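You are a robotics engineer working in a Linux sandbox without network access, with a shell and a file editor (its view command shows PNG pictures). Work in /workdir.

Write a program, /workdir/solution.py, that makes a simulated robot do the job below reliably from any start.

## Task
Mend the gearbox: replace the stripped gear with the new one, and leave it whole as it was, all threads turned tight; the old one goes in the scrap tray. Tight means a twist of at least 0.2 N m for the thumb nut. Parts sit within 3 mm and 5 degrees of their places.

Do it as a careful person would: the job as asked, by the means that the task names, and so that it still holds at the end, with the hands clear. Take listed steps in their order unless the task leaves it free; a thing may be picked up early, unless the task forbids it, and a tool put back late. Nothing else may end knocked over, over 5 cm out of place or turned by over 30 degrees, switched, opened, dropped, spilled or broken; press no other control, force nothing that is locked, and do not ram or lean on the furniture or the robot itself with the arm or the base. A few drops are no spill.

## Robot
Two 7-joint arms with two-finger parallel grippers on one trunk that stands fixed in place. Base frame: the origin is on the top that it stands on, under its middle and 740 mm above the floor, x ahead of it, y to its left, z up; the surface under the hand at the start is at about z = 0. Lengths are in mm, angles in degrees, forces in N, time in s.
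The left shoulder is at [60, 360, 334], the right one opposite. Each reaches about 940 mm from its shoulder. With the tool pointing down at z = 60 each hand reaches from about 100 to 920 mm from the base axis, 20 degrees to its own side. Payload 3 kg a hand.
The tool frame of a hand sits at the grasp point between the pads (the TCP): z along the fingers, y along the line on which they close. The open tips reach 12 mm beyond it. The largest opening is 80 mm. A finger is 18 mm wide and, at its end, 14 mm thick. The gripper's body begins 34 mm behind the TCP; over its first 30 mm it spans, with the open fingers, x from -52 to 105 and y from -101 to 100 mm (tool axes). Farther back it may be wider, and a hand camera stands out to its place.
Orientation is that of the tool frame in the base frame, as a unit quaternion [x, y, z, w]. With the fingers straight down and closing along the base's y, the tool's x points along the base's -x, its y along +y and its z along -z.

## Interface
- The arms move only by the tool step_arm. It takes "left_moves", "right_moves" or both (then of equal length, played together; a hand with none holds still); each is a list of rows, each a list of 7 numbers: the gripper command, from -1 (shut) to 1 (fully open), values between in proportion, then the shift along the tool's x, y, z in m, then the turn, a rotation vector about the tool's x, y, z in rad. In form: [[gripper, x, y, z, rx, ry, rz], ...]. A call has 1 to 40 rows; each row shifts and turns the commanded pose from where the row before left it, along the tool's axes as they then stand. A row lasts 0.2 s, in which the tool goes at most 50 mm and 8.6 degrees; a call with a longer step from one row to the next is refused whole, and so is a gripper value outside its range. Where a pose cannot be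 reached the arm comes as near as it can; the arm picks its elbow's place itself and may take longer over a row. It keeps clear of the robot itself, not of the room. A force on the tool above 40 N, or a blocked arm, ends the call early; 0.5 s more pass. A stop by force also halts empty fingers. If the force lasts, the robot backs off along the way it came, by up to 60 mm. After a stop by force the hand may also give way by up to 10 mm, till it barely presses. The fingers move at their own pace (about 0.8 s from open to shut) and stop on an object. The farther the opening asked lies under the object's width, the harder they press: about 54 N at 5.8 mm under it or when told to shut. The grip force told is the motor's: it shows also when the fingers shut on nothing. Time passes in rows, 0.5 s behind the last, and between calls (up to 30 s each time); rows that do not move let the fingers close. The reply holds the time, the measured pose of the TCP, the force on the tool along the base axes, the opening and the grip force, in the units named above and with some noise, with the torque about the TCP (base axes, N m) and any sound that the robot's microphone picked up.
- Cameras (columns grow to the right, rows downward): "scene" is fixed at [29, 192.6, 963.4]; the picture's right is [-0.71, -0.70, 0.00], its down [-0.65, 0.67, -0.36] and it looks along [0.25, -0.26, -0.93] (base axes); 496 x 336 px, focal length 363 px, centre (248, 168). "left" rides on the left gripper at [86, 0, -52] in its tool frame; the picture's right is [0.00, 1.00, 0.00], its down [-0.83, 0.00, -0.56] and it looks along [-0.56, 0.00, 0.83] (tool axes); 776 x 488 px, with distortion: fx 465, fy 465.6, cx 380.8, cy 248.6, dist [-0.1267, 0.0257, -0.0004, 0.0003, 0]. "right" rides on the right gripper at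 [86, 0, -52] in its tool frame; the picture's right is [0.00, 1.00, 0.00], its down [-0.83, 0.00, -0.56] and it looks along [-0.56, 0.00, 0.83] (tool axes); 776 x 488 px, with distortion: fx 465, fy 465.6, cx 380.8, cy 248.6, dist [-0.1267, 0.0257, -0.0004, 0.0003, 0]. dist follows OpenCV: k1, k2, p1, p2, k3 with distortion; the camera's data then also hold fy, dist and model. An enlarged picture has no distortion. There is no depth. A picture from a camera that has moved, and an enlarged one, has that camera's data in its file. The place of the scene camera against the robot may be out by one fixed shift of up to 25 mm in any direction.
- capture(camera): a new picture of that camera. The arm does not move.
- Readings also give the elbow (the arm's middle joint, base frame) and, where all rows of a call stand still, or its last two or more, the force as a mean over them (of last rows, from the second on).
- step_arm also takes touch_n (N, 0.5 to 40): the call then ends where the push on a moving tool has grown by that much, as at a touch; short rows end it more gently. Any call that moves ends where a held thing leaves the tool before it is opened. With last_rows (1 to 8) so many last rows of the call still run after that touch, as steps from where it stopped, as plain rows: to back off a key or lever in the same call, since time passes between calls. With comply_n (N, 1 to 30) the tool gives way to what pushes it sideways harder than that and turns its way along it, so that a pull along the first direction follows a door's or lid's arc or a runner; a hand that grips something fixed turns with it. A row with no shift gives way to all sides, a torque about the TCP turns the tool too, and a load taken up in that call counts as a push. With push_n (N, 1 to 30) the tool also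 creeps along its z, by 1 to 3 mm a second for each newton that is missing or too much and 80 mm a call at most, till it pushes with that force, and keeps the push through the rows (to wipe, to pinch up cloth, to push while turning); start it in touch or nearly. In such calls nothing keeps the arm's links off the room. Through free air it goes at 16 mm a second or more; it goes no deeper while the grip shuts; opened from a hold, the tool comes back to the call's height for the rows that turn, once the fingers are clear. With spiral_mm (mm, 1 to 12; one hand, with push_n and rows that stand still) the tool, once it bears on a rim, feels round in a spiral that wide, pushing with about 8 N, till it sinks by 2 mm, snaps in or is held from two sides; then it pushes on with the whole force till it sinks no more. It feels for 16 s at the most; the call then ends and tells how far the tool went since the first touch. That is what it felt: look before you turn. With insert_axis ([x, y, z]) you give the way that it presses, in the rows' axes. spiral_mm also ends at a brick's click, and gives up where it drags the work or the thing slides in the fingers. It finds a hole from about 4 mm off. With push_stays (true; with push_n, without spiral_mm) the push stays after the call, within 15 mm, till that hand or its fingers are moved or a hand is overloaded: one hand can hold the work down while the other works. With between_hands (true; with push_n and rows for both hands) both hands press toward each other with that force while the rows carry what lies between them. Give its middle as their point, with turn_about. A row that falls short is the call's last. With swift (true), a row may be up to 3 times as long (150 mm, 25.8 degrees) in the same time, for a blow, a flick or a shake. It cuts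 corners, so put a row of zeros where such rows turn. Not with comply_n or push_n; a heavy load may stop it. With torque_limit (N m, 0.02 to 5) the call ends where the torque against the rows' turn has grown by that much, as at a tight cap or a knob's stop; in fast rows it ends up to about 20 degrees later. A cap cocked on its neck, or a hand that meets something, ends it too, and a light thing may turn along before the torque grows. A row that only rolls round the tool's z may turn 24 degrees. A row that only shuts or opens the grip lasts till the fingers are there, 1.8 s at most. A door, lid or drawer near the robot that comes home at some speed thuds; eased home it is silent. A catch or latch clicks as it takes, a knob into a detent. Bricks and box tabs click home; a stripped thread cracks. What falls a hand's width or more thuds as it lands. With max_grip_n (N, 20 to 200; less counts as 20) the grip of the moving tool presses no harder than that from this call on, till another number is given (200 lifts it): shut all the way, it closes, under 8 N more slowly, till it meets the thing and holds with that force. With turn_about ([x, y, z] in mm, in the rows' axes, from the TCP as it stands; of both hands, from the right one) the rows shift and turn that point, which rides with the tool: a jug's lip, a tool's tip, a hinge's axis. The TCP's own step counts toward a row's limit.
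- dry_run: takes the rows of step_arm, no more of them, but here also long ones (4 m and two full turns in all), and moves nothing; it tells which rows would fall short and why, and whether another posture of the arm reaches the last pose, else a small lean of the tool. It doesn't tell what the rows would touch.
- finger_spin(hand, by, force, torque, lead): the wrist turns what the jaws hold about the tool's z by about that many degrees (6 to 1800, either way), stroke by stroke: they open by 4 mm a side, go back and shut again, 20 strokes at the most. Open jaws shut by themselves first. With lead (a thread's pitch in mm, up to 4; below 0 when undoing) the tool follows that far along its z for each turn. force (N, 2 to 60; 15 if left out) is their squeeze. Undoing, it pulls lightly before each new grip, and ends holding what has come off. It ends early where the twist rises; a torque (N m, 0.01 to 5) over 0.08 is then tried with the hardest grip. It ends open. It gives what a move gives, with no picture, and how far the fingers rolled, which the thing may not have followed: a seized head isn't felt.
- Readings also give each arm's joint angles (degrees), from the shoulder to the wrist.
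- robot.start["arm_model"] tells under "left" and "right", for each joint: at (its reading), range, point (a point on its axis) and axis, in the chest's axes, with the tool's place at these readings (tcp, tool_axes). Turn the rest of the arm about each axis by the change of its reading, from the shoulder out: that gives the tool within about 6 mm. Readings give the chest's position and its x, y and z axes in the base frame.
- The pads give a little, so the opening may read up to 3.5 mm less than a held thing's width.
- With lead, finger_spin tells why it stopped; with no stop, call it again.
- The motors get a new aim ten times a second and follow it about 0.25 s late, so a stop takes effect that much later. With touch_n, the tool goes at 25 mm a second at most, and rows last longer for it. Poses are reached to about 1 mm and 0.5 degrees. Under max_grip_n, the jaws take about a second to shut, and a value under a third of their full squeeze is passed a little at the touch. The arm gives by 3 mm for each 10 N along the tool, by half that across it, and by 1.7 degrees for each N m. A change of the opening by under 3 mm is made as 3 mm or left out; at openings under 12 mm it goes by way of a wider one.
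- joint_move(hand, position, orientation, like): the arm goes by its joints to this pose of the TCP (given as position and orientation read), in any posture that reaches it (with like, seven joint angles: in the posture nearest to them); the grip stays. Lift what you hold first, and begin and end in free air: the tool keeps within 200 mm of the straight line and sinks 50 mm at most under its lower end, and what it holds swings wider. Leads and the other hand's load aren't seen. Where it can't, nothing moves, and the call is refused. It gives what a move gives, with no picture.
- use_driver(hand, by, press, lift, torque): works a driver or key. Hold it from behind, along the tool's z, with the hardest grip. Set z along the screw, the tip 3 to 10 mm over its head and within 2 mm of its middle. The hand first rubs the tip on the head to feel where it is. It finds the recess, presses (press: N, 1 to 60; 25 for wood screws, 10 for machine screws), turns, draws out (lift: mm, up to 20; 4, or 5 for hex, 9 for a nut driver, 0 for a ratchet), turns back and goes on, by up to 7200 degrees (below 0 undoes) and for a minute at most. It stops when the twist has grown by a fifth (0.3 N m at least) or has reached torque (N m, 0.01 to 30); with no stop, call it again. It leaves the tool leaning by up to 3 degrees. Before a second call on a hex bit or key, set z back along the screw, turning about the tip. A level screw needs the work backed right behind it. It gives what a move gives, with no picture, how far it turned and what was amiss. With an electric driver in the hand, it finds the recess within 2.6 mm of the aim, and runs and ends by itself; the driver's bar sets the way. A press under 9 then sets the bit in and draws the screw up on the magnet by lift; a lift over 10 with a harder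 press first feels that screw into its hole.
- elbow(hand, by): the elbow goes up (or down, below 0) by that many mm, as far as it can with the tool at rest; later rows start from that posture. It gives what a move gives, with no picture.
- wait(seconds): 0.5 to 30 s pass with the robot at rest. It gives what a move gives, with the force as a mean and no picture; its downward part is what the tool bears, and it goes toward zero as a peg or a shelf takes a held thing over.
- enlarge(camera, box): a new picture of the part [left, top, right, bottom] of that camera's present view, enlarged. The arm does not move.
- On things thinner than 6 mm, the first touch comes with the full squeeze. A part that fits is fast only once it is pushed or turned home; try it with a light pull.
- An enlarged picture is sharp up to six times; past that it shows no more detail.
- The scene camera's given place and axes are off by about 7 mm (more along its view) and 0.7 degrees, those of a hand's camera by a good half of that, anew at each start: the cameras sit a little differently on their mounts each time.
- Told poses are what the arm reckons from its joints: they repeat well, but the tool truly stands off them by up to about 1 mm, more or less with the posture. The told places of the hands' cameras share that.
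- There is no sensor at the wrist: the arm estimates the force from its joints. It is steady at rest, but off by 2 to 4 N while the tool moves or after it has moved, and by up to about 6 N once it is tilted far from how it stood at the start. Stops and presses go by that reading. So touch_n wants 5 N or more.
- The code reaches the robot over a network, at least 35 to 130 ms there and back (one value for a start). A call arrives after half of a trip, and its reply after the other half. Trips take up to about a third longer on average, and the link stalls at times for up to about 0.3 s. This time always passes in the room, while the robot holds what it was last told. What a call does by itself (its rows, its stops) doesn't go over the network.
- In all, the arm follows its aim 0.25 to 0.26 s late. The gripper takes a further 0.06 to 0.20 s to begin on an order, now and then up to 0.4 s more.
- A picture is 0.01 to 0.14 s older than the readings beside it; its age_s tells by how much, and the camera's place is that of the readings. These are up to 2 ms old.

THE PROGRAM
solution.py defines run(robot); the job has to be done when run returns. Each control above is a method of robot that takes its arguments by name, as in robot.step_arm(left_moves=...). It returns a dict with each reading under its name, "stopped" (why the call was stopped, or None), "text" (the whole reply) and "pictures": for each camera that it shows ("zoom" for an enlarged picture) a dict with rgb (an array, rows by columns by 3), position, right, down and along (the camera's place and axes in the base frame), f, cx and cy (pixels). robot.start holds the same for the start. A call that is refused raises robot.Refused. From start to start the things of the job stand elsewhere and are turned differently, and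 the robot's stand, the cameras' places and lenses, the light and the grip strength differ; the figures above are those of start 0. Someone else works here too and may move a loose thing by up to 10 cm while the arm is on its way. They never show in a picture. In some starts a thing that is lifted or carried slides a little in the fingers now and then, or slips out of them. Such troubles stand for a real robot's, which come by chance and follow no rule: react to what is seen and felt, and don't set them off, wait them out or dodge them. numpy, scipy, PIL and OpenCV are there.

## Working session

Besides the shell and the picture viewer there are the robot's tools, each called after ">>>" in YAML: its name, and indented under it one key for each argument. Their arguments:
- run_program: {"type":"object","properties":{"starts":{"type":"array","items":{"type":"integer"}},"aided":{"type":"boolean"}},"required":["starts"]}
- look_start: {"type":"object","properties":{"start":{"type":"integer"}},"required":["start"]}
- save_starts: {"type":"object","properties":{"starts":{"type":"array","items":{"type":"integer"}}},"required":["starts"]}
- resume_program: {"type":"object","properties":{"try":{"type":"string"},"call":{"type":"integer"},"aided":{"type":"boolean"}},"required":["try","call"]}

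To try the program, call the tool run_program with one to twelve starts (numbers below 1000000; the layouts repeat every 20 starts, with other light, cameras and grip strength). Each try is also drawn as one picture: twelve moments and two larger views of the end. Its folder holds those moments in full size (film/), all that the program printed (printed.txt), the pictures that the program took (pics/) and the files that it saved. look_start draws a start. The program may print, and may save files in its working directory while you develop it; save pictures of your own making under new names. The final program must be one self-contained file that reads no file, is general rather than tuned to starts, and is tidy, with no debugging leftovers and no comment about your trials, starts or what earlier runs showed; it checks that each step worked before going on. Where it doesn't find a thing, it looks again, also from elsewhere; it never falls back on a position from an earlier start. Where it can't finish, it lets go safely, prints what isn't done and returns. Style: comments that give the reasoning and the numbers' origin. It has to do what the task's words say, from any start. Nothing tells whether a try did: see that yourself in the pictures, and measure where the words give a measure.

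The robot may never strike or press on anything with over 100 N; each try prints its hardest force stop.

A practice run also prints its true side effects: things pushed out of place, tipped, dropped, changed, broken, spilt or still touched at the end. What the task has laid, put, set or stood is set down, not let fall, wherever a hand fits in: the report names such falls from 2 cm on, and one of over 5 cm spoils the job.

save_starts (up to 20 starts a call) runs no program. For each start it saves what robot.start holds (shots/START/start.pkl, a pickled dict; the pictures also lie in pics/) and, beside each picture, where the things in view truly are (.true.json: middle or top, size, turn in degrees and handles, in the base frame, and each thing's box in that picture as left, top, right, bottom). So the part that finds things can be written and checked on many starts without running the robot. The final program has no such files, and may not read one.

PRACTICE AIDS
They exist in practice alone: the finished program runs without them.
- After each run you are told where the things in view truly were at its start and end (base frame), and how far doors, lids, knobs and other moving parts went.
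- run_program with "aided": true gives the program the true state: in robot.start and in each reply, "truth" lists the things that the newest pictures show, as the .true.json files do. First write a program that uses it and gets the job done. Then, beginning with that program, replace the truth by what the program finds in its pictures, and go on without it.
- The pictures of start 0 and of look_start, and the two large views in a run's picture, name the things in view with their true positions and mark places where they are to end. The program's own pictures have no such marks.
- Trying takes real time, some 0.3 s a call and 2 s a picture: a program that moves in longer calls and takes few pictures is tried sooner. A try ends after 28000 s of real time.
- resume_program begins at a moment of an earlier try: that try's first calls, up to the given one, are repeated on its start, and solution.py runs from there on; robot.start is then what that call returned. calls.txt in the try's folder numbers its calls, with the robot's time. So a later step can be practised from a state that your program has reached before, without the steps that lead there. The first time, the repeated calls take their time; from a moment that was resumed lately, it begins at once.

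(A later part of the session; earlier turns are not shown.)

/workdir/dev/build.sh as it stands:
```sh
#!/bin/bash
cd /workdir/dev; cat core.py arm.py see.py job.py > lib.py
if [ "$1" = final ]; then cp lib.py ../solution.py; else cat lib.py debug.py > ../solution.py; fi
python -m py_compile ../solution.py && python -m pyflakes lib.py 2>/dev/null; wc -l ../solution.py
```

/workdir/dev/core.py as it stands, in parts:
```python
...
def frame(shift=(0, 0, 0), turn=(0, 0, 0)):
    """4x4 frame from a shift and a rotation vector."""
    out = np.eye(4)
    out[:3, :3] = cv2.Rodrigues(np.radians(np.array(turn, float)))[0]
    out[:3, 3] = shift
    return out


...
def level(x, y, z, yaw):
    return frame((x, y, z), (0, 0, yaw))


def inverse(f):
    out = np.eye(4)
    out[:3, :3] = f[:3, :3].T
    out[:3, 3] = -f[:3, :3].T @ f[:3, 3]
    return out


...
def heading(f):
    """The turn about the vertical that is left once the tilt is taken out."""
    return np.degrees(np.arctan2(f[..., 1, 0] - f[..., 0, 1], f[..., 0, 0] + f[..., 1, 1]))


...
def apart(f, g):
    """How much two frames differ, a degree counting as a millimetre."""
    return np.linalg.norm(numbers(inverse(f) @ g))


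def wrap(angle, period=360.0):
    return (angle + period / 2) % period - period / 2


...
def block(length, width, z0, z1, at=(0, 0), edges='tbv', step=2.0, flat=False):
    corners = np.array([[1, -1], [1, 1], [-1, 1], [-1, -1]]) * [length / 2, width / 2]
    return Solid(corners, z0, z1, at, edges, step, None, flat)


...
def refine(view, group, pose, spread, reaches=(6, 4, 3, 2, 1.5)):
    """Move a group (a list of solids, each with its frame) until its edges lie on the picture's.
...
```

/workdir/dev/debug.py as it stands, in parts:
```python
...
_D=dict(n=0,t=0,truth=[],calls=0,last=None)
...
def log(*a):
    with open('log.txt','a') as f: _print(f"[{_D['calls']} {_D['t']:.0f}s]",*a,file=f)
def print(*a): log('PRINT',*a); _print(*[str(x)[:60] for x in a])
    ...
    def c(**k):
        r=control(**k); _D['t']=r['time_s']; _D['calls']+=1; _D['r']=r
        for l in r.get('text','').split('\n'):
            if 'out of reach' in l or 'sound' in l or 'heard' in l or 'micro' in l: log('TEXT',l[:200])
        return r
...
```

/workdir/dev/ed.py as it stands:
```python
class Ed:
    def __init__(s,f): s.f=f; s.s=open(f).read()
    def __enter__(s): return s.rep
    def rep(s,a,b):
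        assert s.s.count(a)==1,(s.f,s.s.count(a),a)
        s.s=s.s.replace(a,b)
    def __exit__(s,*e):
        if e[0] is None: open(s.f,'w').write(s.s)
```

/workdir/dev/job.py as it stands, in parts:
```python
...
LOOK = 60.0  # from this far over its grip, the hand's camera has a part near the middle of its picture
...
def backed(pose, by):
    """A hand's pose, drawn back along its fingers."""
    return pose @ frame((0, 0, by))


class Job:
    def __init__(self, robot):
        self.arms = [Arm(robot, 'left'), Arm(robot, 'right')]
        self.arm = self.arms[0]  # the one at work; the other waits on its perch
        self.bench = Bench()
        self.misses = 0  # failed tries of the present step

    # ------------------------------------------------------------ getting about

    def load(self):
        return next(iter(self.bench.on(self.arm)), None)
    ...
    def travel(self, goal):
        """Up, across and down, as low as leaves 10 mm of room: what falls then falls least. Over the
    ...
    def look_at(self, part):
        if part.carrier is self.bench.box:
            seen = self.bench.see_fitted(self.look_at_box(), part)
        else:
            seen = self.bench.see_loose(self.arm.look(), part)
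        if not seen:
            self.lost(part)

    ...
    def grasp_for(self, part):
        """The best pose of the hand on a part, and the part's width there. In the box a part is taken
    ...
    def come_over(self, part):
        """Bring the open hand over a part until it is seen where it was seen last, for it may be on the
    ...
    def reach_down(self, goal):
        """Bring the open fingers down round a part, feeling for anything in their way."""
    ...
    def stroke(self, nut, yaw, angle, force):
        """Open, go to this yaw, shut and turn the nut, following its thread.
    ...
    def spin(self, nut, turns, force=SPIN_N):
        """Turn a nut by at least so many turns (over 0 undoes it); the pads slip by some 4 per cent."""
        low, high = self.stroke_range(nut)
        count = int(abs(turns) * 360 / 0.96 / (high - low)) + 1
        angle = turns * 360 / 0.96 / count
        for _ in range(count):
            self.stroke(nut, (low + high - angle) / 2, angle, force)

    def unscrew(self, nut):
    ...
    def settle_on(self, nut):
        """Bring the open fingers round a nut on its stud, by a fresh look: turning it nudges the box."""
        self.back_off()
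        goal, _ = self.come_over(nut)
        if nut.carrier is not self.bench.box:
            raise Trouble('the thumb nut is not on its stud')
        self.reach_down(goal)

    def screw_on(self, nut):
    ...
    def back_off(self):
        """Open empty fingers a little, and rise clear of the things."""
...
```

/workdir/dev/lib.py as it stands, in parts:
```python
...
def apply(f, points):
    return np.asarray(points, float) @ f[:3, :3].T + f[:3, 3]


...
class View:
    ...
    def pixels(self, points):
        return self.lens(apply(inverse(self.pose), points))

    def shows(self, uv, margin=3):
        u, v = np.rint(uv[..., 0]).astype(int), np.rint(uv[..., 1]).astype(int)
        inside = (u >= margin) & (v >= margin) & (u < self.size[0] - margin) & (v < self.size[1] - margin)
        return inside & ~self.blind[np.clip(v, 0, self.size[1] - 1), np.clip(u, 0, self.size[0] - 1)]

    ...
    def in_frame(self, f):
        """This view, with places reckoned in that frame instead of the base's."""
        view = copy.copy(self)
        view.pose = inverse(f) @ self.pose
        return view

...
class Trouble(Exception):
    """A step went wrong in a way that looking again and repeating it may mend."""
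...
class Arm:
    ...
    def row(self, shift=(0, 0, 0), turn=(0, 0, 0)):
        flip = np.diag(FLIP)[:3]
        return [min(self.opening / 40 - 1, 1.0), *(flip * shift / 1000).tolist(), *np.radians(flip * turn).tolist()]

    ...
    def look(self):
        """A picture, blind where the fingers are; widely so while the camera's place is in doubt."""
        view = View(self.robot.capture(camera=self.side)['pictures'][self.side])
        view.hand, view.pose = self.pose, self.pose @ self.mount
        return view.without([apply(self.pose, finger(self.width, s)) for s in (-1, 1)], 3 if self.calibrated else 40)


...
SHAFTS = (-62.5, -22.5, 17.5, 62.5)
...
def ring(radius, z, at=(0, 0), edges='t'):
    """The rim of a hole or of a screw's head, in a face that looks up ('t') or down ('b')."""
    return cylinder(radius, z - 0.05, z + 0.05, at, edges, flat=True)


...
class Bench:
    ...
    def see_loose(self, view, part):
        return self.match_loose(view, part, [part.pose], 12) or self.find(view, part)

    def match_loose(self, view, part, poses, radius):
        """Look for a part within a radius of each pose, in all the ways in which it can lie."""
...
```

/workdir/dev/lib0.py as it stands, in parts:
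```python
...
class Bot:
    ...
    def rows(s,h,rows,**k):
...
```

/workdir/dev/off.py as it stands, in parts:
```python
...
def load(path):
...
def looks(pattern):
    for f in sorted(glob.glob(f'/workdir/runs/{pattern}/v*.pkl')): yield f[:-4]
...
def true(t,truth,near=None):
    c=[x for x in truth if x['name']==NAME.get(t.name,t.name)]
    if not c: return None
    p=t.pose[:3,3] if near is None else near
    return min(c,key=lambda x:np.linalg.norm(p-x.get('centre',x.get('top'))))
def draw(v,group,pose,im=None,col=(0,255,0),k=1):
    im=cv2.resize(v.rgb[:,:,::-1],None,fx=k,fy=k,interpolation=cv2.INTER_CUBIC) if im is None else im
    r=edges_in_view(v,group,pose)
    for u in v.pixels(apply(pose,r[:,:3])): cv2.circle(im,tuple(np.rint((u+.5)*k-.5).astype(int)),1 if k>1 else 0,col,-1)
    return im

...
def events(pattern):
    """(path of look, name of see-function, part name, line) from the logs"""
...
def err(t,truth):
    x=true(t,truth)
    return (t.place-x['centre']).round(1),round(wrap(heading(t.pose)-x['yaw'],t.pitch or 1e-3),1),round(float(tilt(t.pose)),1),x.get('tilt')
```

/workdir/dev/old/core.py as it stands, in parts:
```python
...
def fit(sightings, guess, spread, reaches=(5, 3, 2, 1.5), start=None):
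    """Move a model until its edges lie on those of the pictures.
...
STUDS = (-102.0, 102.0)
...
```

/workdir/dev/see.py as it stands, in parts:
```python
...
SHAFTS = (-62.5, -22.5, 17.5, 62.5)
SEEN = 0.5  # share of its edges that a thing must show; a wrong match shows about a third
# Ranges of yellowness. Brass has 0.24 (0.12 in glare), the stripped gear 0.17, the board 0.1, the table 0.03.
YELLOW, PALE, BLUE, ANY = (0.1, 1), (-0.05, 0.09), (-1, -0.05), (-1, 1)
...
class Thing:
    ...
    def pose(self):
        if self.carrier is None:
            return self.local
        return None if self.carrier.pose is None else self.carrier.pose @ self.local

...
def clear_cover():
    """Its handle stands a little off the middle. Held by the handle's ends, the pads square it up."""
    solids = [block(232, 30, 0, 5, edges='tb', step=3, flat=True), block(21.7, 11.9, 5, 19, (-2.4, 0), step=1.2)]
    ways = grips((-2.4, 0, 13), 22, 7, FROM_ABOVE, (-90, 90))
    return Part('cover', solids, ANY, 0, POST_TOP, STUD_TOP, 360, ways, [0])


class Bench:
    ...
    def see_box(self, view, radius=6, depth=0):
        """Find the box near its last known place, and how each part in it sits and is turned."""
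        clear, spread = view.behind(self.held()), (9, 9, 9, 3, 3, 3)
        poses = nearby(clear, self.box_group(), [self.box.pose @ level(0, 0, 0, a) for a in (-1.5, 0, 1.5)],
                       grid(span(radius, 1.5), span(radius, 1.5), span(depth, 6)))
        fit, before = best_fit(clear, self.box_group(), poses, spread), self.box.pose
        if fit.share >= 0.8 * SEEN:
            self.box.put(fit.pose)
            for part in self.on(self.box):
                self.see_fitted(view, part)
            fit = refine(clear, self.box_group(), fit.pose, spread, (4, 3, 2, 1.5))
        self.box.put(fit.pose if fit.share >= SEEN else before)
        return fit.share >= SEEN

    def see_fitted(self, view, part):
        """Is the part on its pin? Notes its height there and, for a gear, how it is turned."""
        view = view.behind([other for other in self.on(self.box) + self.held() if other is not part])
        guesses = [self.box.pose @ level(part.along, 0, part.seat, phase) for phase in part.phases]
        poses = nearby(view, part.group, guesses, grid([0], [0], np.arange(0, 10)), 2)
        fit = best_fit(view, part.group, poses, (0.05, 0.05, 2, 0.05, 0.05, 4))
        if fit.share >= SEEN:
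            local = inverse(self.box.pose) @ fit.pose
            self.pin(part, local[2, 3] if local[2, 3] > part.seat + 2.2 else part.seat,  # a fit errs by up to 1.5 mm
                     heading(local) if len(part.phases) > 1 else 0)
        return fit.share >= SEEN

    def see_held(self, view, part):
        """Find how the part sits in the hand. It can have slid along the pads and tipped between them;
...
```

```bash
cd /workdir/dev; grep -n -E "cover (True|False)" ../runs/034_start16/log.txt | grep -v see_fitted | cut -c1-170; cat > t42.py <<'E'
from off import *
b,v,arm,truth=load('../runs/034_start16/v046')
print(b.see_loose(v,b.cover),err(b.cover,truth))
im=draw(v,b.cover.group,b.cover.pose,k=2)
cv2.imwrite('v.png',im)
E
python t42.py
```

```text
165:[112 299s]   see_held cover True at [227.  70.  90.] err [ 0.5  0.2 -0.8] yaw -0.5 tilt 0.2/0  [  0.4  -2.4 -20.6   0.1  -0.  -90. ] 0.1s [0.54]
174:[118 312s]   see_loose cover True at [392. -65.   8.] err [ 1.2  4.6 -2.3] yaw 179.6 tilt 0.6/0   0.9s [0.57,0.6]
331:[207 486s]   see_loose cover True at [392. -65.   8.] err [ 1.3  5.1 -1.9] yaw 179.8 tilt 0.8/0   0.8s [0.59,0.59]
342:[213 502s]   see_held cover True at [226.  70.  99.] err [ 3.5 -4.4 -0.7] yaw 179.5 tilt 0.5/1  [  0.2   2.4 -19.7   0.4   0.3  90. ] 0.1s [0.58]
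361:[225 529s]   see_held cover True at [227.  71.  91.] err [ 4.2 -4.2 -1.8] yaw 179.8 tilt 0.5/1  [ -0.    2.4 -19.7   0.6   0.6  90. ] 0.1s [0.62]
370:[231 546s]   see_loose cover True at [392. -70.   8.] err [ 1.2  5.4 -2. ] yaw 180.0 tilt 1.5/0   0.8s [0.59,0.6]
378:[234 551s]   see_loose cover True at [393. -74.   8.] err [ 1.6  0.7 -1.9] yaw 0.2 tilt 1.1/0   0.9s [0.62,0.64]
382:[236 553s]   see_loose cover True at [393. -70.   8.] err [ 1.7  5.3 -1.9] yaw 179.8 tilt 1.2/0   0.8s [0.6,0.62]
386:[238 556s]   see_loose cover True at [392. -75.   8.] err [ 1.3  0.4 -1.9] yaw -0.6 tilt 1.0/0   0.9s [0.6,0.63]
390:[240 558s]   see_loose cover True at [392. -75.   8.] err [ 1.3  0.4 -1.7] yaw -0.5 tilt 1.6/0   0.8s [0.64,0.64]
401:[246 569s]   see_held cover False at [226.  70.  98.] err [-0.   0.7 -1.7] yaw -0.4 tilt 0.2/2  [  0.1  -2.4 -20.9  -0.    0.  -90. ] 0.1s [0.42]
True (array([ 1.7,  5.3, -1.9]), np.float64(179.8), 1.2, 0)
```

View /workdir/dev/v.png

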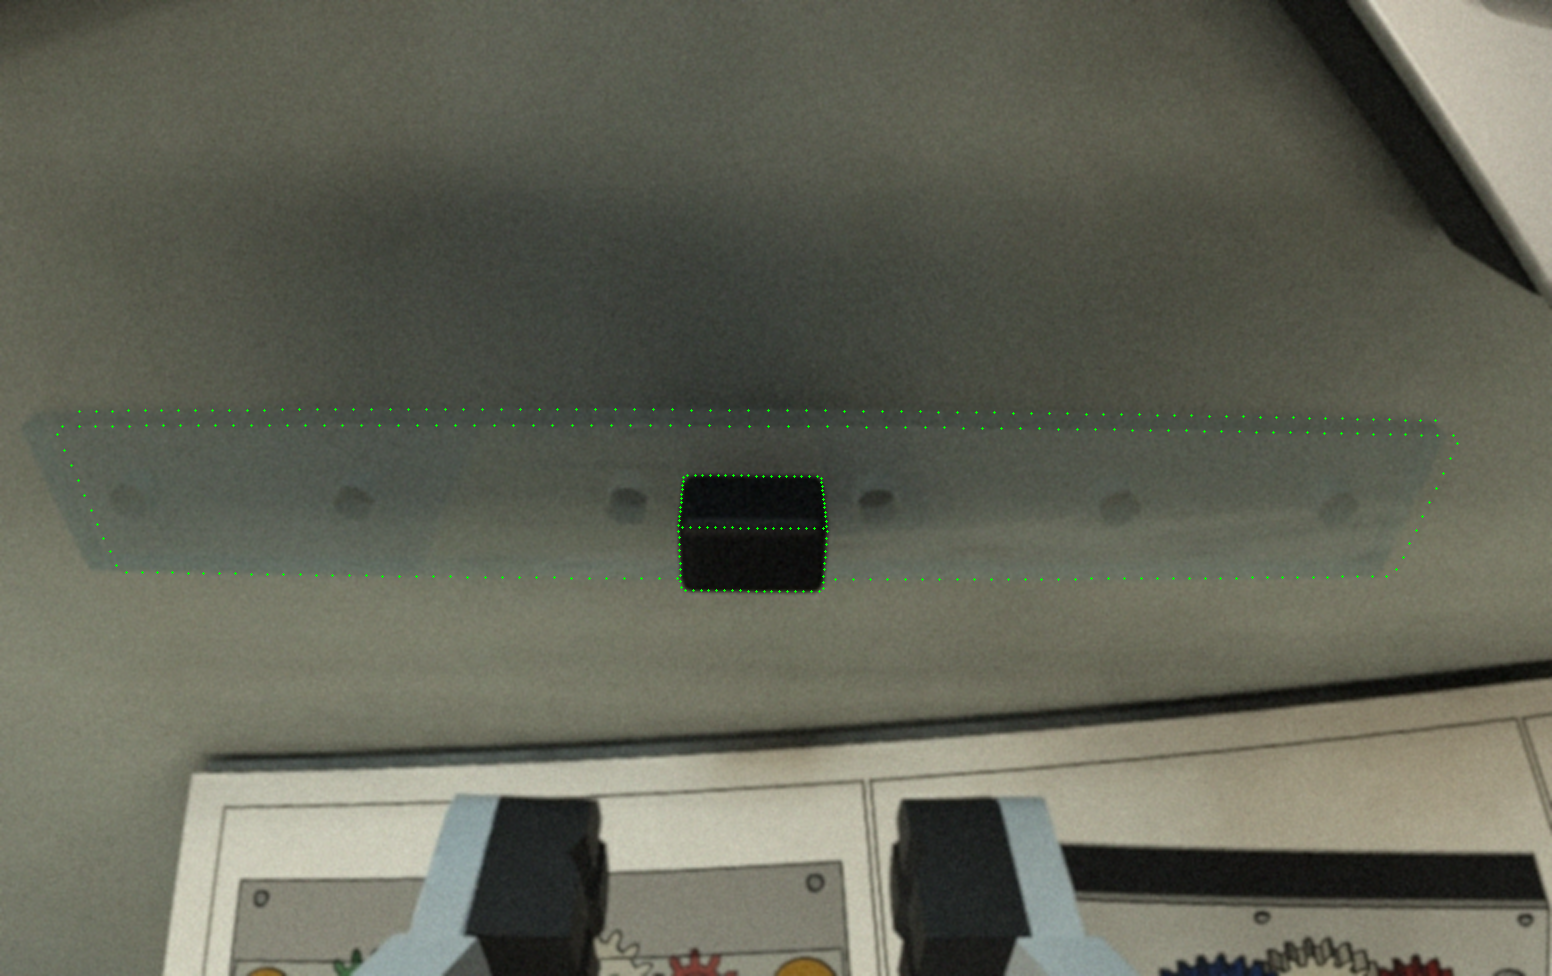

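```bash
cd /workdir/dev; grep -n "def best\b" -B8 -A6 core.py; cat > t43.py <<'E'
from off import *
import multiprocessing as mp
ev=[e for e in list(events('034*'))+list(events('027*')) if e[1]=='see_loose' and e[2]=='cover']
def one(e):
    b,v,arm,truth=load(e[0]); c=b.cover
    t=true(c,truth,np.zeros(3))
    if t is None or not b.match_loose(v,c,[c.pose],12): return None
    p=c.pose
    piv=frame((-2.4,0,0))
    fl=lambda p:p@piv@level(0,0,0,180)@inverse(piv)
    if abs(wrap(heading(p)-t['yaw']))>90: p=fl(p)
    out=[]
    for holes in (0,3.0,3.4):
        g=[(c.solids+([ring(holes,5,(u,0)) for u in STUDS+SHAFTS] if holes else []),np.eye(4))]
        a,bb=(refine(v,g,q,(5,5,3,8,8,8)).share for q in (p,fl(p)))
        out+=[a,a-bb]
    return e[0][-16:],np.array(out)
with mp.Pool(2) as P:
    R=[r for r in P.map(one,ev) if r]
for r in sorted(R,key=lambda r:r[1][1])[:25]: print(*r)
print(np.median([r[1] for r in R],0),len(R))
E
time python t43.py
```

```text
345-
346-
347-# `share` of the visible edge samples found their match. `weight` ranks rival fits: the matches beyond
348-# the two in five that a wrong fit gets by chance, so that a shape which explains more edges wins.
349-Fit = namedtuple('Fit', 'weight share pose')
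350-NO_FIT = Fit(-np.inf, 0.0, None)
351-
352-
353:def best(fits):
354-    return max(fits, key=lambda fit: fit.weight, default=NO_FIT)
355-
356-
357-def refine(view, group, pose, spread, reaches=(6, 4, 3, 2, 1.5)):
358-    """Move a group (a list of solids, each with its frame) until its edges lie on the picture's.
359-
034_start16/v022 [ 0.56 -0.05  0.54  0.04  0.59  0.07]
034_start16/v044 [ 0.58 -0.02  0.55  0.04  0.62  0.09]
034_start16/v046 [0.62 0.01 0.54 0.02 0.61 0.07]
/027_start0/v037 [0.9  0.01 0.76 0.06 0.83 0.09]
034_start16/v041 [0.61 0.01 0.56 0.07 0.62 0.1 ]
/034_start6/v040 [0.78 0.01 0.69 0.07 0.75 0.11]
/027_start1/v022 [0.74 0.02 0.67 0.08 0.72 0.1 ]
027_start15/v023 [0.76 0.02 0.67 0.05 0.79 0.14]
034_start16/v047 [0.63 0.02 0.57 0.08 0.65 0.15]
/027_start3/v039 [0.85 0.02 0.73 0.07 0.79 0.13]
034_start16/v045 [0.64 0.03 0.57 0.04 0.61 0.06]
027_start18/v022 [0.87 0.03 0.74 0.04 0.82 0.11]
/034_start6/v022 [0.77 0.03 0.69 0.09 0.74 0.12]
034_start17/v039 [0.64 0.03 0.56 0.07 0.67 0.14]
/027_start9/v038 [0.8  0.03 0.69 0.07 0.78 0.14]
/034_start2/v039 [0.87 0.03 0.75 0.07 0.8  0.11]
/027_start3/v022 [0.83 0.03 0.74 0.09 0.79 0.13]
027_start19/v022 [0.88 0.03 0.77 0.08 0.83 0.15]
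/027_start6/v041 [0.77 0.03 0.64 0.04 0.72 0.1 ]
/027_start9/v023 [0.8  0.04 0.7  0.08 0.78 0.14]
034_start16/v048 [0.64 0.04 0.57 0.07 0.65 0.12]
034_start17/v022 [0.77 0.04 0.67 0.05 0.72 0.1 ]
/034_start8/v039 [0.81 0.04 0.72 0.1  0.79 0.14]
/027_start6/v022 [0.78 0.04 0.66 0.04 0.73 0.1 ]
027_start12/v022 [0.89 0.04 0.79 0.1  0.86 0.16]
[0.84 0.04 0.73 0.08 0.8  0.13] 44
real	0m25.317s
user	0m46.845s
sys	0m0.339s
```

```bash
cd /workdir/dev; cat > t44.py <<'E'
from off import *
import multiprocessing as mp
ev=[e for e in list(events('034*'))+list(events('027*')) if e[1]=='see_loose' and e[2]=='cover']
opts=[(3.3,3.3,5),(3.5,3.5,5),(3.7,3.7,5),(3.5,3.2,5),(3.7,3.4,5),(3.4,3.4,0.1)]
def one(e):
    b,v,arm,truth=load(e[0]); c=b.cover
    t=true(c,truth,np.zeros(3))
    if t is None or not b.match_loose(v,c,[c.pose],12): return None
    p=c.pose
    piv=frame((-2.4,0,0))
    fl=lambda p:p@piv@level(0,0,0,180)@inverse(piv)
    if abs(wrap(heading(p)-t['yaw']))>90: p=fl(p)
    out=[]
    for r1,r2,z in opts:
        g=[(c.solids+[ring(r1,z,(u,0)) for u in STUDS]+[ring(r2,z,(u,0)) for u in SHAFTS],np.eye(4))]
        a,bb=(refine(v,g,q,(5,5,3,8,8,8)).share for q in (p,fl(p)))
        out+=[a,a-bb]
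    return np.array(out)
with mp.Pool(2) as P:
    R=np.array([r for r in P.map(one,ev) if r is not None])
print(np.percentile(R,[0,10,50],axis=0))
E
time python t44.py; grep -n "def edges_in_view" -A32 core.py; grep -n "def cylinder" -B2 -A14 core.py
```

```text
[[ 0.58  0.05  0.6   0.05  0.57  0.06  0.58  0.05  0.59  0.06  0.48 -0.02]
 [ 0.63  0.08  0.63  0.09  0.61  0.07  0.63  0.08  0.63  0.08  0.54  0.03]
 [ 0.79  0.12  0.79  0.12  0.77  0.11  0.79  0.13  0.79  0.13  0.73  0.1 ]]
305:def edges_in_view(view, group, pose):
306-    """The edge samples of a group at this pose that the view shows, in the group's frame."""
307-    placed = [(solids, inverse(view.pose) @ pose @ f) for solids, f in group]
308-    rows, lifted = [], []
309-    for (solids, f), (_, in_camera) in zip(group, placed):
310-        own = np.vstack([s.rows_from(inverse(in_camera)[:3, 3]) for s in solids])
311-        points = apply(in_camera, own[:, :3] + 0.3 * own[:, 6:9])
312-        points -= 0.5 * unit(points)
313-        shown = view.shows(view.lens(points)) & (points[:, 2] > 20)
314-        rows.append(np.c_[apply(f, own[shown, :3]), own[shown, 3:6] @ f[:3, :3].T])
315-        lifted.append(points[shown])  # just off the surface, so that a solid does not hide its own edges
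316-    rows, lifted = np.vstack(rows), np.vstack(lifted)
317-    free = np.ones(len(rows), bool)
318-    for solids, f in placed + view.screens:
319-        back = inverse(f)
320-        points = apply(back, lifted)
321-        for solid in solids:
322-            if not solid.flat:
323-                free &= ~solid.hides(points, back[:3, 3])
324-    return rows[free]
325-
326-
327-def project_edges(view, rows, f):
328-    uv = view.lens(apply(f, rows[:, :3]))
329-    along = unit(view.lens(apply(f, rows[:, :3] + 0.1 * rows[:, 3:6])) - uv)
330-    return uv, np.c_[along[:, 1], -along[:, 0]]
331-
332-
333-def nearest_edges(view, uv, normal, reach):
334-    """Offset (px, along the normal) and strength of the likeliest edge within reach of each sample."""
335-    if not len(uv):
336-        return np.zeros(0), np.zeros(0)
337-    steps = np.arange(-np.ceil(reach) - 0.5, np.ceil(reach) + 0.75, 0.5)
171-
172-
173:def cylinder(radius, z0, z1, at=(0, 0), edges='tbv', step=1.2, flat=False):
174-    n = max(14, round(2 * np.pi * radius / step))
175-    a = np.arange(n) * 2 * np.pi / n
176-    corner = radius / np.cos(np.pi / n)  # so that the sides' middles lie on the circle
177-    return Solid(corner * np.c_[np.cos(a), np.sin(a)], z0, z1, at, edges, max(step, 2 * np.pi * radius / n),
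178-                 radius, flat)
179-
180-
181-def block(length, width, z0, z1, at=(0, 0), edges='tbv', step=2.0, flat=False):
182-    corners = np.array([[1, -1], [1, 1], [-1, 1], [-1, -1]]) * [length / 2, width / 2]
183-    return Solid(corners, z0, z1, at, edges, step, None, flat)
184-
185-
186-# ---------------------------------------------------------------- pictures
187-
real	0m29.086s
user	0m53.852s
sys	0m0.375s
```

```bash
cd /workdir/dev; cat > t45.py <<'E'
from off import *
import multiprocessing as mp, collections
sh=[]
_bf=lib.best_fit
def bf(*a):
    r=_bf(*a); sh.append(r.share); return r
lib.best_fit=bf
def one(p):
    out=[]
    for holes in (0,1):
        b,v,arm,truth=load(p); part=b.cover
        if holes: part.solids+= [ring(3.45,5,(u,0)) for u in STUDS+SHAFTS]
        if not arm.calibrated: return None
        if part.carrier is arm:
            sh.clear(); b.see_held(v,part); k='held'; e=err(part,truth)[0]
            out+=[refine(v.in_frame(v.hand),part.group,part.local,(.01,)*6).share,np.abs(e).max()]; continue
        at=apply(b.box.pose,(0,0,69.5))
        if not v.shows(v.pixels(at[None]))[0] or np.linalg.norm(at-v.pose[:3,3])>330 or not b.see_box(v): return None
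        t=true(part,truth,at); d=None if t is None else np.array(t['centre'])-at
        k='there' if d is not None and np.hypot(*d[:2])<4 and d[2]<10 else 'absent'
        b.see_fitted(v,part); out+=[sh[-1],0]
    return k,out
with mp.Pool(2) as P: R=[r for r in P.map(one,[p for s in (16,17,6,12,9) for p in looks(f'034_start{s}')]) if r]
for k in ('there','absent','held'):
    a=np.array([o for kk,o in R if kk==k]); print(k,len(a)); print(np.percentile(a,[0,5,50,95,100],axis=0).T)
E
python - <<'E'
from ed import Ed
with Ed('see.py') as rep:
    rep("poses, (0.05, 0.05, 2, 0.05, 0.05, 4))","poses, (0.25, 0.25, 2, 0.05, 0.05, 4))")
E
./build.sh; time python t45.py
```

```text
1616 ../solution.py
there 61
[[0.54 0.56 0.67 0.82 0.87]
 [0.   0.   0.   0.   0.  ]
 [0.53 0.54 0.65 0.77 0.81]
 [0.   0.   0.   0.   0.  ]]
absent 45
[[0.07 0.09 0.16 0.27 0.29]
 [0.   0.   0.   0.   0.  ]
 [0.07 0.11 0.17 0.26 0.27]
 [0.   0.   0.   0.   0.  ]]
held 17
[[0.11 0.22 0.64 0.81 0.84]
 [0.4  0.48 1.2  4.24 4.4 ]
 [0.13 0.22 0.59 0.78 0.79]
 [0.4  0.4  1.   4.24 4.4 ]]
real	2m14.248s
user	4m7.913s
sys	0m1.882s
```

```bash
cd /workdir/dev; python - <<'E'
from ed import Ed
with Ed('see.py') as rep:
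    rep('''SEEN = 0.5  # share of its edges that a thing must show; a wrong match shows about a third
''','''# Share of its edges that a thing must show, anywhere or where it is expected; a wrong match shows about a third.
SEEN, EXPECTED = 0.5, 0.42
''')
    rep('''    """Its handle stands a little off the middle. Held by the handle's ends, the pads square it up."""
    solids = [block(232, 30, 0, 5, edges='tb', step=3, flat=True), block(21.7, 11.9, 5, 19, (-2.4, 0), step=1.2)]
''','''    """Its handle stands a little off the middle; that and its holes tell its ends apart. Held by the
    handle's ends, the pads square it up."""
    solids = [block(232, 30, 0, 5, edges='tb', step=3, flat=True), block(21.7, 11.9, 5, 19, (-2.4, 0), step=1.2),
              *(ring(3.45, 5, (u, 0)) for u in STUDS + SHAFTS)]
''')
    rep("if fit.share >= 0.8 * SEEN:","if fit.share >= EXPECTED:")
    rep('''(0.25, 0.25, 2, 0.05, 0.05, 4))
        if fit.share >= SEEN:''','''(0.25, 0.25, 2, 0.05, 0.05, 4))
        if fit.share >= EXPECTED:''')
    rep('''                     heading(local) if len(part.phases) > 1 else 0)
        return fit.share >= SEEN''','''                     heading(local) if len(part.phases) > 1 else 0)
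        return fit.share >= EXPECTED''')
with Ed('job.py') as rep:
    rep('''        arm = self.arm
        goal, width = self.grasp_for(part)
        for _ in range(5):
            arm.opening, before = width + 9, part.place
            self.travel(backed(goal, LOOK))
            self.look_at(part)
''','''        arm, carrier = self.arm, part.carrier
        goal, width = self.grasp_for(part)
        for _ in range(5):
            arm.opening, before = width + 9, part.place
            self.travel(backed(goal, LOOK))
            self.look_at(part)
            if part.carrier is not carrier:
                raise Trouble(f'the {part.name} turns out to be on its pin')
''')
    rep('''        """Turn a nut by at least so many turns (over 0 undoes it); the pads slip by some 4 per cent."""''',
        '''        """Turn a nut by at least so many turns (over 0 undoes it); the pads slip by some 4 per cent.
        A stroke may nudge the box by half a millimetre, so the hand is set anew after a dozen."""''')
    rep('''        for _ in range(count):
            self.stroke(nut, (low + high - angle) / 2, angle, force)
''','''        for done in range(count):
            if done and done % 12 == 0:
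                self.settle_on(nut)
            self.stroke(nut, (low + high - angle) / 2, angle, force)
''')
    rep('''        """Bring the open fingers round a nut on its stud, by a fresh look: turning it nudges the box."""
        self.back_off()
        goal, _ = self.come_over(nut)
        if nut.carrier is not self.bench.box:
            raise Trouble('the thumb nut is not on its stud')
        self.reach_down(goal)
''','''        """Bring the open fingers round a nut on its stud, by a fresh look."""
        self.back_off()
        self.reach_down(self.come_over(nut)[0])
''')
E
./build.sh; sed -n 1,60p core.py
```

```text
1621 ../solution.py
import copy
from collections import namedtuple

import cv2
import numpy as np
from scipy.optimize import least_squares
from scipy.spatial.transform import Rotation

# ---------------------------------------------------------------- rigid frames (mm, degrees)

def frame(shift=(0, 0, 0), turn=(0, 0, 0)):
    """4x4 frame from a shift and a rotation vector."""
    out = np.eye(4)
    out[:3, :3] = cv2.Rodrigues(np.radians(np.array(turn, float)))[0]
    out[:3, 3] = shift
    return out


def numbers(f):
    """The shift and rotation vector of a frame, as six numbers."""
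    return np.r_[f[:3, 3], Rotation.from_matrix(f[:3, :3]).as_rotvec(degrees=True)]


def level(x, y, z, yaw):
    return frame((x, y, z), (0, 0, yaw))


def inverse(f):
    out = np.eye(4)
    out[:3, :3] = f[:3, :3].T
    out[:3, 3] = -f[:3, :3].T @ f[:3, 3]
    return out


def apply(f, points):
    return np.asarray(points, float) @ f[:3, :3].T + f[:3, 3]


def apply_each(frames, points):
    frames = np.asarray(frames)
    return points @ frames[:, :3, :3].transpose(0, 2, 1) + frames[:, None, :3, 3]


def raised(f, by):
    return frame((0, 0, by)) @ f


def shifted(f, shifts):
    frames = np.repeat(f[None], len(shifts), 0)
    frames[:, :shifts.shape[1], 3] += shifts
    return frames


def heading(f):
    """The turn about the vertical that is left once the tilt is taken out."""
    return np.degrees(np.arctan2(f[..., 1, 0] - f[..., 0, 1], f[..., 0, 0] + f[..., 1, 1]))


def tilt(f):
    return np.degrees(np.arccos(np.clip(f[..., 2, 2], -1, 1)))
```

```bash
cd /workdir/dev; cat > sab.py <<'E'

# ================= dev only: own deliberate drops, to practise the recovery
import random as _rd
_play=Arm.play
def _p(self,rows,**k):
    job=_D['job']; part=job.load() if job.arm is self else None
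    if 'rng' not in _D:
        _D['rng']=_rd.Random(str(self.robot.start['left_position'])+str(self.robot.start['right_position'])+SAB_SEED)
        _D['plan']={(n,_D['rng'].randrange(c)) for n,c in _D['rng'].sample(SAB_PARTS,SAB_N)}; _D['cnt']={}
        log('PLAN',_D['plan'])
    if part and len(rows)>=7 and not k and not _D.get('busy'):
        n=_D['cnt'].get(part.name,0); _D['cnt'][part.name]=n+1
        if (part.name,n) in _D['plan']:
            cut=_D['rng'].randrange(2,len(rows)-1)
            up=[[self.width/40-1+0.5]+r[1:] for r in rows[cut:cut+2]]
            _play(self,rows[:cut]+up+[up[0][:1]+[0]*6]*2); _play(self,[self.row()])
            log('PRINT DROP',part.name,self.pose[:3,3].round())
            return 'the held thing left the tool'
    return _play(self,rows,**k)
Arm.play=_p
E
cat > build_sab.sh <<'E'
#!/bin/bash
cd /workdir/dev; ./build.sh >/dev/null
{ cat lib.py debug.py; echo "SAB_SEED='$1'; SAB_N=${2:-2}; SAB_PARTS=${3:-[('thumb nut',4),('cover',2),('blue gear',2),('stripped gear',1),('new gear',1)]}"; cat sab.py; } > ../solution.py
python -m py_compile ../solution.py
E
chmod +x build_sab.sh; ./build_sab.sh a; tail -24 ../solution.py | head -3
```

```text
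    try: _run(_Rob(robot))
    except Exception: log(_tb.format_exc()); _print(_tb.format_exc()[-300:])
    log('END')
```

>>> run_program:
  starts: [12,0,1,3,5,10,11,13]
  aided: true

```text
start 12: the program ran to its end; ended at 669 s after 291 calls; force stops 0; side effects: none; picture: runs/035_start12/film.png
truly, at the start (base frame, mm): gearbox base middle [259.0, -2.0, 39.0], turned -168.0 degrees; red gear middle [320.0, 12.0, 44.0], turned -168.0 degrees; new gear middle [434.0, -240.0, 22.0], turned -8.0 degrees; blue gear middle [242.0, -5.0, 49.0], turned -168.0 degrees; green gear middle [198.0, -15.0, 49.0], turned -168.0 degrees; clear cover middle [259.0, -2.0, 70.0], turned -168.0 degrees; thumb nut middle [358.0, 20.0, 72.0], turned -168.0 degrees; thumb nut middle [159.0, -23.0, 72.0], turned -168.0 degrees; stripped gear middle [282.0, 0.0, 44.0], turned -168.0 degrees; scrap top [298.0, 244.0, 4.0], turned -152.0 degrees; gearbox leaflet middle [603.0, 71.0, 133.0], turned -95.0 degrees; gear board middle [394.0, -185.0, 12.0], turned -127.0 degrees; scrap tray middle [298.0, 244.0, 14.0], turned -152.0 degrees
truly, at the end (base frame, mm): gearbox base middle [258.0, -1.0, 39.0], turned -168.0 degrees; red gear middle [320.0, 12.0, 44.0], turned -168.0 degrees; new gear middle [478.0, -255.0, 16.0], turned 78.0 degrees; blue gear middle [267.0, -238.0, 10.0], turned -158.0 degrees; green gear middle [198.0, -14.0, 49.0], turned -168.0 degrees; clear cover middle [224.0, -112.0, 10.0], turned -165.0 degrees; thumb nut middle [378.0, -70.0, 7.0], turned 134.0 degrees; thumb nut middle [238.0, -169.0, 7.0], turned -25.0 degrees; stripped gear middle [300.0, 244.0, 19.0], turned -150.0 degrees; scrap top [298.0, 244.0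, 4.0], turned -152.0 degrees
the cover slipped out of the fingers
the cover has moved
the cover has moved
the new gear slipped out of the fingers
the left hand cannot get there
the left hand cannot get there
the left hand cannot get there
the left hand cannot get there
the left hand cannot get there
the left hand cannot get there
the left hand cannot get there
the left hand cannot get there
the left hand cannot get there
the left hand cannot get there
the left hand cannot get there
Not done: putting on the new gear, and all that comes after

start 0: the program ran to its end; ended at 981 s after 442 calls; force stops 0; side effects: none; picture: runs/035_start0/film.png
truly, at the start (base frame, mm): gearbox base middle [291.0, 16.0, 39.0], turned -97.0 degrees; red gear middle [298.0, 79.0, 44.0], turned -97.0 degrees; new gear middle [248.0, -216.0, 24.0], turned 51.0 degrees; blue gear middle [289.0, -1.0, 49.0], turned -97.0 degrees; green gear middle [284.0, -45.0, 49.0], turned -97.0 degrees; clear cover middle [291.0, 16.0, 70.0], turned -97.0 degrees; thumb nut middle [303.0, 118.0, 72.0], turned -97.0 degrees; thumb nut middle [279.0, -85.0, 72.0], turned -97.0 degrees; stripped gear middle [297.0, 39.0, 44.0], turned -97.0 degrees; scrap top [287.0, 300.0, 4.0], turned -101.0 degrees; gearbox leaflet middle [543.0, 17.0, 133.0], turned -89.0 degrees; scrap tray middle [287.0, 300.0, 14.0], turned -101.0 degrees; gear board middle [285.0, -222.0, 12.0], turned -55.0 degrees
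truly, at the end (base frame, mm): gearbox base middle [290.0, 17.0, 39.0], turned -96.0 degrees; red gear middle [297.0, 79.0, 44.0], turned -98.0 degrees; new gear middle [293.0, 40.0, 44.0], turned -24.0 degrees; blue gear middle [288.0, 0.0, 49.0], turned 165.0 degrees; green gear middle [284.0, -45.0, 49.0], turned -96.0 degrees; clear cover middle [290.0, 18.0, 69.0], turned -97.0 degrees; thumb nut middle [302.0, 118.0, 72.0], turned -125.0 degrees; thumb nut middle [279.0, -84.0, 72.0], turned 84.0 degrees; stripped gear middle [287.0, 302.0, 19.0], turned -135.0 degrees; scrap top [287.0, 300.0, 4.0], turned -101.0 degrees
the blue gear slipped out of the fingers
the thumb nut slipped out of the fingers
the thumb nut has moved
The gearbox is mended, and the stripped gear lies in the scr

start 1: the program ran to its end; ended at 648 s after 269 calls; force stops 0; side effects: none; picture: runs/035_start1/film.png
truly, at the start (base frame, mm): gearbox base middle [285.0, 112.0, 39.0], turned -119.0 degrees; red gear middle [315.0, 167.0, 44.0], turned -119.0 degrees; new gear middle [301.0, -129.0, 24.0], turned 167.0 degrees; blue gear middle [276.0, 97.0, 49.0], turned -119.0 degrees; green gear middle [255.0, 57.0, 49.0], turned -119.0 degrees; clear cover middle [285.0, 112.0, 70.0], turned -119.0 degrees; thumb nut middle [334.0, 201.0, 72.0], turned -119.0 degrees; thumb nut middle [235.0, 22.0, 72.0], turned -119.0 degrees; stripped gear middle [298.0, 130.0, 44.0], turned -119.0 degrees; scrap top [284.0, 372.0, 4.0], turned -90.0 degrees; gearbox leaflet middle [544.0, 120.0, 133.0], turned -91.0 degrees; scrap tray middle [284.0, 372.0, 14.0], turned -90.0 degrees; gear board middle [318.0, -80.0, 12.0], turned -90.0 degrees
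truly, at the end (base frame, mm): gearbox base middle [284.0, 111.0, 39.0], turned -118.0 degrees; red gear middle [314.0, 167.0, 44.0], turned -118.0 degrees; new gear middle [295.0, 132.0, 44.0], turned 97.0 degrees; blue gear middle [276.0, 96.0, 49.0], turned -118.0 degrees; green gear middle [255.0, 57.0, 49.0], turned -118.0 degrees; clear cover middle [284.0, 111.0, 70.0], turned -118.0 degrees; thumb nut middle [434.0, -155.0, 7.0], turned 159.0 degrees
the thumb nut slipped out of the fingers
the cover slipped out of the fingers
the thumb nut has moved
the right hand cannot get there
the right hand cannot get there
the right hand cannot get there
the right hand cannot get there
the right hand cannot get there
the right hand cannot get there
the right hand cannot get there
the right hand cannot get there
the right hand cannot get there
the right hand cannot get there
the right hand cannot get there
Not done: screwing on a thumb nut, and all that comes after

start 3: the program ran to its end; ended at 588 s after 200 calls; force stops 0; side effects: none; picture: runs/035_start3/film.png
truly, at the start (base frame, mm): gearbox base middle [316.0, 31.0, 39.0], turned -75.0 degrees; red gear middle [300.0, 92.0, 44.0], turned -75.0 degrees; new gear middle [278.0, -172.0, 24.0], turned -58.0 degrees; blue gear middle [321.0, 15.0, 49.0], turned -75.0 degrees; green gear middle [332.0, -28.0, 49.0], turned -75.0 degrees; clear cover middle [316.0, 31.0, 70.0], turned -75.0 degrees; thumb nut middle [290.0, 130.0, 72.0], turned -75.0 degrees; stripped gear middle [313.0, 54.0, 44.0], turned -75.0 degrees; scrap top [297.0, 280.0, 4.0], turned -69.0 degrees; gearbox leaflet middle [519.0, -40.0, 133.0], turned -89.0 degrees; scrap tray middle [297.0, 280.0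, 14.0], turned -69.0 degrees; gear board middle [226.0, -182.0, 12.0], turned -103.0 degrees
truly, at the end (base frame, mm): gearbox base middle [317.0, 32.0, 39.0], turned -74.0 degrees; red gear middle [299.0, 92.0, 44.0], turned -74.0 degrees; new gear middle [278.0, -172.0, 24.0], turned -58.0 degrees; blue gear middle [321.0, 15.0, 49.0], turned -74.0 degrees; green gear middle [333.0, -28.0, 49.0], turned -74.0 degrees; clear cover middle [212.0, 45.0, 10.0], turned -75.0 degrees; thumb nut middle [309.0, -280.0, 7.0], turned 172.0 degrees; stripped gear middle [313.0, 55.0, 44.0], turned -74.0 degrees; scrap top [297.0, 280.0, 4.0], turned -69.0 degrees
the cover slipped out of the fingers
the cover was not in its place
the cover has moved
the cover has moved
the cover was not in its place
the cover has moved
the cover was not in its place
the cover has moved
the cover has moved
the fingers met something on their way down
the fingers met something on their way down
the fingers met something on their way down
Not done: taking off the cover, and all that comes after it.

start 5: the program ran to its end; ended at 1212 s after 470 calls; force stops 0; side effects: none; picture: runs/035_start5/film.png
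truly, at the start (base frame, mm): gearbox base middle [300.0, -17.0, 39.0], turned -90.0 degrees; red gear middle [300.0, 46.0, 44.0], turned -90.0 degrees; new gear middle [304.0, -328.0, 24.0], turned -122.0 degrees; blue gear middle [300.0, -34.0, 49.0], turned -90.0 degrees; green gear middle [299.0, -79.0, 49.0], turned -90.0 degrees; clear cover middle [300.0, -17.0, 70.0], turned -90.0 degrees; thumb nut middle [300.0, 85.0, 72.0], turned -90.0 degrees; thumb nut middle [299.0, -119.0, 72.0], turned -90.0 degrees; stripped gear middle [303.0, 6.0, 44.0], turned -90.0 degrees; scrap top [303.0, 205.0, 4.0], turned -72.0 degrees; gearbox leaflet middle [590.0, -7.0, 133.0], turned -84.0 degrees; gear board middle [353.0, -316.0, 12.0], turned -126.0 degrees; scrap tray middle [303.0, 205.0, 14.0], turned -72.0 degrees
truly, at the end (base frame, mm): gearbox base middle [299.0, -16.0, 39.0], turned -89.0 degrees; red gear middle [298.0, 47.0, 44.0], turned -89.0 degrees; new gear middle [299.0, 7.0, 44.0], turned 163.0 degrees; blue gear middle [300.0, -33.0, 49.0], turned -89.0 degrees; green gear middle [300.0, -78.0, 49.0], turned -89.0 degrees; clear cover middle [299.0, -16.0, 69.0], turned -89.0 degrees; thumb nut middle [298.0, 86.0, 72.0], turned 155.0 degrees; thumb nut middle [301.0, -118.0, 72.0], turned -165.0 degrees; stripped gear middle [305.0, 208.0, 19.0], turned -119.0 degrees; scrap top [303.0, 205.0, 4.0], turned -72.0 degrees
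the new gear slipped out of the fingers
the cover slipped out of the fingers
the cover was not in its place
the cover has moved
the fingers met something on their way down
the cover was not in its place
the cover has moved
the cover was not in its place
the cover has moved
the cover was not in its place
the cover has moved
The gearbox is mended, and the stripped gear lies in the scr

start 10: the program ran to its end; ended at 903 s after 315 calls; force stops 0; side effects: none; picture: runs/035_start10/film.png
truly, at the start (base frame, mm): gearbox base middle [303.0, 50.0, 39.0], turned -96.0 degrees; new gear middle [263.0, -149.0, 24.0], turned -116.0 degrees; blue gear middle [301.0, 33.0, 49.0], turned -96.0 degrees; green gear middle [296.0, -12.0, 49.0], turned -96.0 degrees; clear cover middle [303.0, 50.0, 70.0], turned -96.0 degrees; thumb nut middle [314.0, 151.0, 72.0], turned -96.0 degrees; thumb nut middle [292.0, -52.0, 72.0], turned -96.0 degrees; gearbox leaflet middle [579.0, 44.0, 133.0], turned -88.0 degrees; scrap tray middle [283.0, 355.0, 14.0], turned -98.0 degrees
truly, at the end (base frame, mm): gearbox base middle [303.0, 49.0, 39.0], turned -96.0 degrees; red gear middle [310.0, 112.0, 44.0], turned -96.0 degrees; new gear middle [306.0, 72.0, 44.0], turned -24.0 degrees; blue gear middle [301.0, 33.0, 49.0], turned -112.0 degrees; green gear middle [297.0, -12.0, 49.0], turned -96.0 degrees; clear cover middle [201.0, 201.0, 10.0], turned -161.0 degrees; thumb nut middle [392.0, 294.0, 7.0], turned -141.0 degrees; thumb nut middle [379.0, -99.0, 7.0], turned 138.0 degrees
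the blue gear slipped out of the fingers
the cover slipped out of the fingers
the cover has moved
the cover has moved
the cover was not in its place
the cover was not in its place
the cover was not in its place
the fingers met something on their way down
the cover has moved
the cover has moved
the cover has moved
the cover was not in its place
the cover was not in its place
Not done: putting on the cover, and all that comes after it.

start 11: the program ran to its end; ended at 711 s after 191 calls; force stops 0; side effects: none; picture: runs/035_start11/film.png
truly, at the start (base frame, mm): gearbox base middle [244.0, 33.0, 39.0], turned -107.0 degrees; red gear middle [262.0, 94.0, 44.0], turned -107.0 degrees; new gear middle [370.0, -212.0, 22.0], turned -46.0 degrees; blue gear middle [239.0, 17.0, 49.0], turned -107.0 degrees; green gear middle [226.0, -26.0, 49.0], turned -107.0 degrees; clear cover middle [244.0, 33.0, 70.0], turned -107.0 degrees; thumb nut middle [273.0, 131.0, 72.0], turned -107.0 degrees; thumb nut middle [214.0, -64.0, 72.0], turned -107.0 degrees; stripped gear middle [253.0, 55.0, 44.0], turned -107.0 degrees; scrap top [291.0, 296.0, 4.0], turned -101.0 degrees; gearbox leaflet middle [585.0, 11.0, 133.0], turned -84.0 degrees; scrap tray middle [291.0, 296.0, 14.0], turned -101.0 degrees
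truly, at the end (base frame, mm): gearbox base middle [244.0, 34.0, 39.0], turned -106.0 degrees; red gear middle [261.0, 94.0, 44.0], turned -106.0 degrees; new gear middle [370.0, -212.0, 22.0], turned -46.0 degrees; blue gear middle [239.0, 17.0, 49.0], turned -106.0 degrees; green gear middle [227.0, -26.0, 49.0], turned -106.0 degrees; clear cover middle [365.0, 28.0, 10.0], turned -118.0 degrees; thumb nut middle [364.0, 154.0, 7.0], turned -90.0 degrees; thumb nut middle [336.0, -139.0, 7.0], turned -151.0 degrees; stripped gear middle [253.0, 55.0, 44.0], turned -106.0 degrees; scrap top [291.0, 296.0, 4.0], turned -101.0 degrees
the cover slipped out of the fingers
the cover was not in its place
the cover was not in its place
the cover has moved
the cover was not in its place
the cover was not in its place
the cover was not in its place
the cover was not in its place
the cover has moved
the cover was not in its place
the cover was not in its place
the cover has moved
Not done: taking off the cover, and all that comes after it.

start 13: the program ran to its end; ended at 1010 s after 456 calls; force stops 0; side effects: none; picture: runs/035_start13/film.png
truly, at the start (base frame, mm): gearbox base middle [410.0, 38.0, 39.0], turned -99.0 degrees; red gear middle [420.0, 101.0, 44.0], turned -99.0 degrees; new gear middle [306.0, -244.0, 24.0], turned 21.0 degrees; blue gear middle [407.0, 22.0, 49.0], turned -99.0 degrees; green gear middle [400.0, -23.0, 49.0], turned -99.0 degrees; clear cover middle [410.0, 38.0, 70.0], turned -99.0 degrees; thumb nut middle [426.0, 139.0, 72.0], turned -99.0 degrees; thumb nut middle [394.0, -62.0, 72.0], turned -99.0 degrees; stripped gear middle [416.0, 61.0, 44.0], turned -99.0 degrees; scrap top [291.0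, 282.0, 4.0], turned -114.0 degrees; gearbox leaflet middle [610.0, -35.0, 133.0], turned -85.0 degrees; gear board middle [348.0, -223.0, 12.0], turned -109.0 degrees; scrap tray middle [291.0, 282.0, 14.0], turned -114.0 degrees
truly, at the end (base frame, mm): gearbox base middle [410.0, 37.0, 39.0], turned -99.0 degrees; red gear middle [420.0, 99.0, 44.0], turned -99.0 degrees; new gear middle [414.0, 59.0, 44.0], turned 117.0 degrees; blue gear middle [408.0, 20.0, 49.0], turned -114.0 degrees; green gear middle [402.0, -25.0, 49.0], turned -99.0 degrees; clear cover middle [411.0, 37.0, 69.0], turned -99.0 degrees; thumb nut middle [426.0, 137.0, 72.0], turned 142.0 degrees; thumb nut middle [395.0, -64.0, 72.0], turned -124.0 degrees; stripped gear middle [288.0, 285.0, 19.0], turned 10.0 degrees; scrap top [291.0, 282.0, 4.0], turned -114.0 degrees
the stripped gear slipped out of the fingers
the thumb nut slipped out of the fingers
the thumb nut was not in its place
the thumb nut was not in its place
the thumb nut was not in its place
the thumb nut was not in its place
the thumb nut was not in its place
The gearbox is mended, and the stripped gear lies in the scr
```

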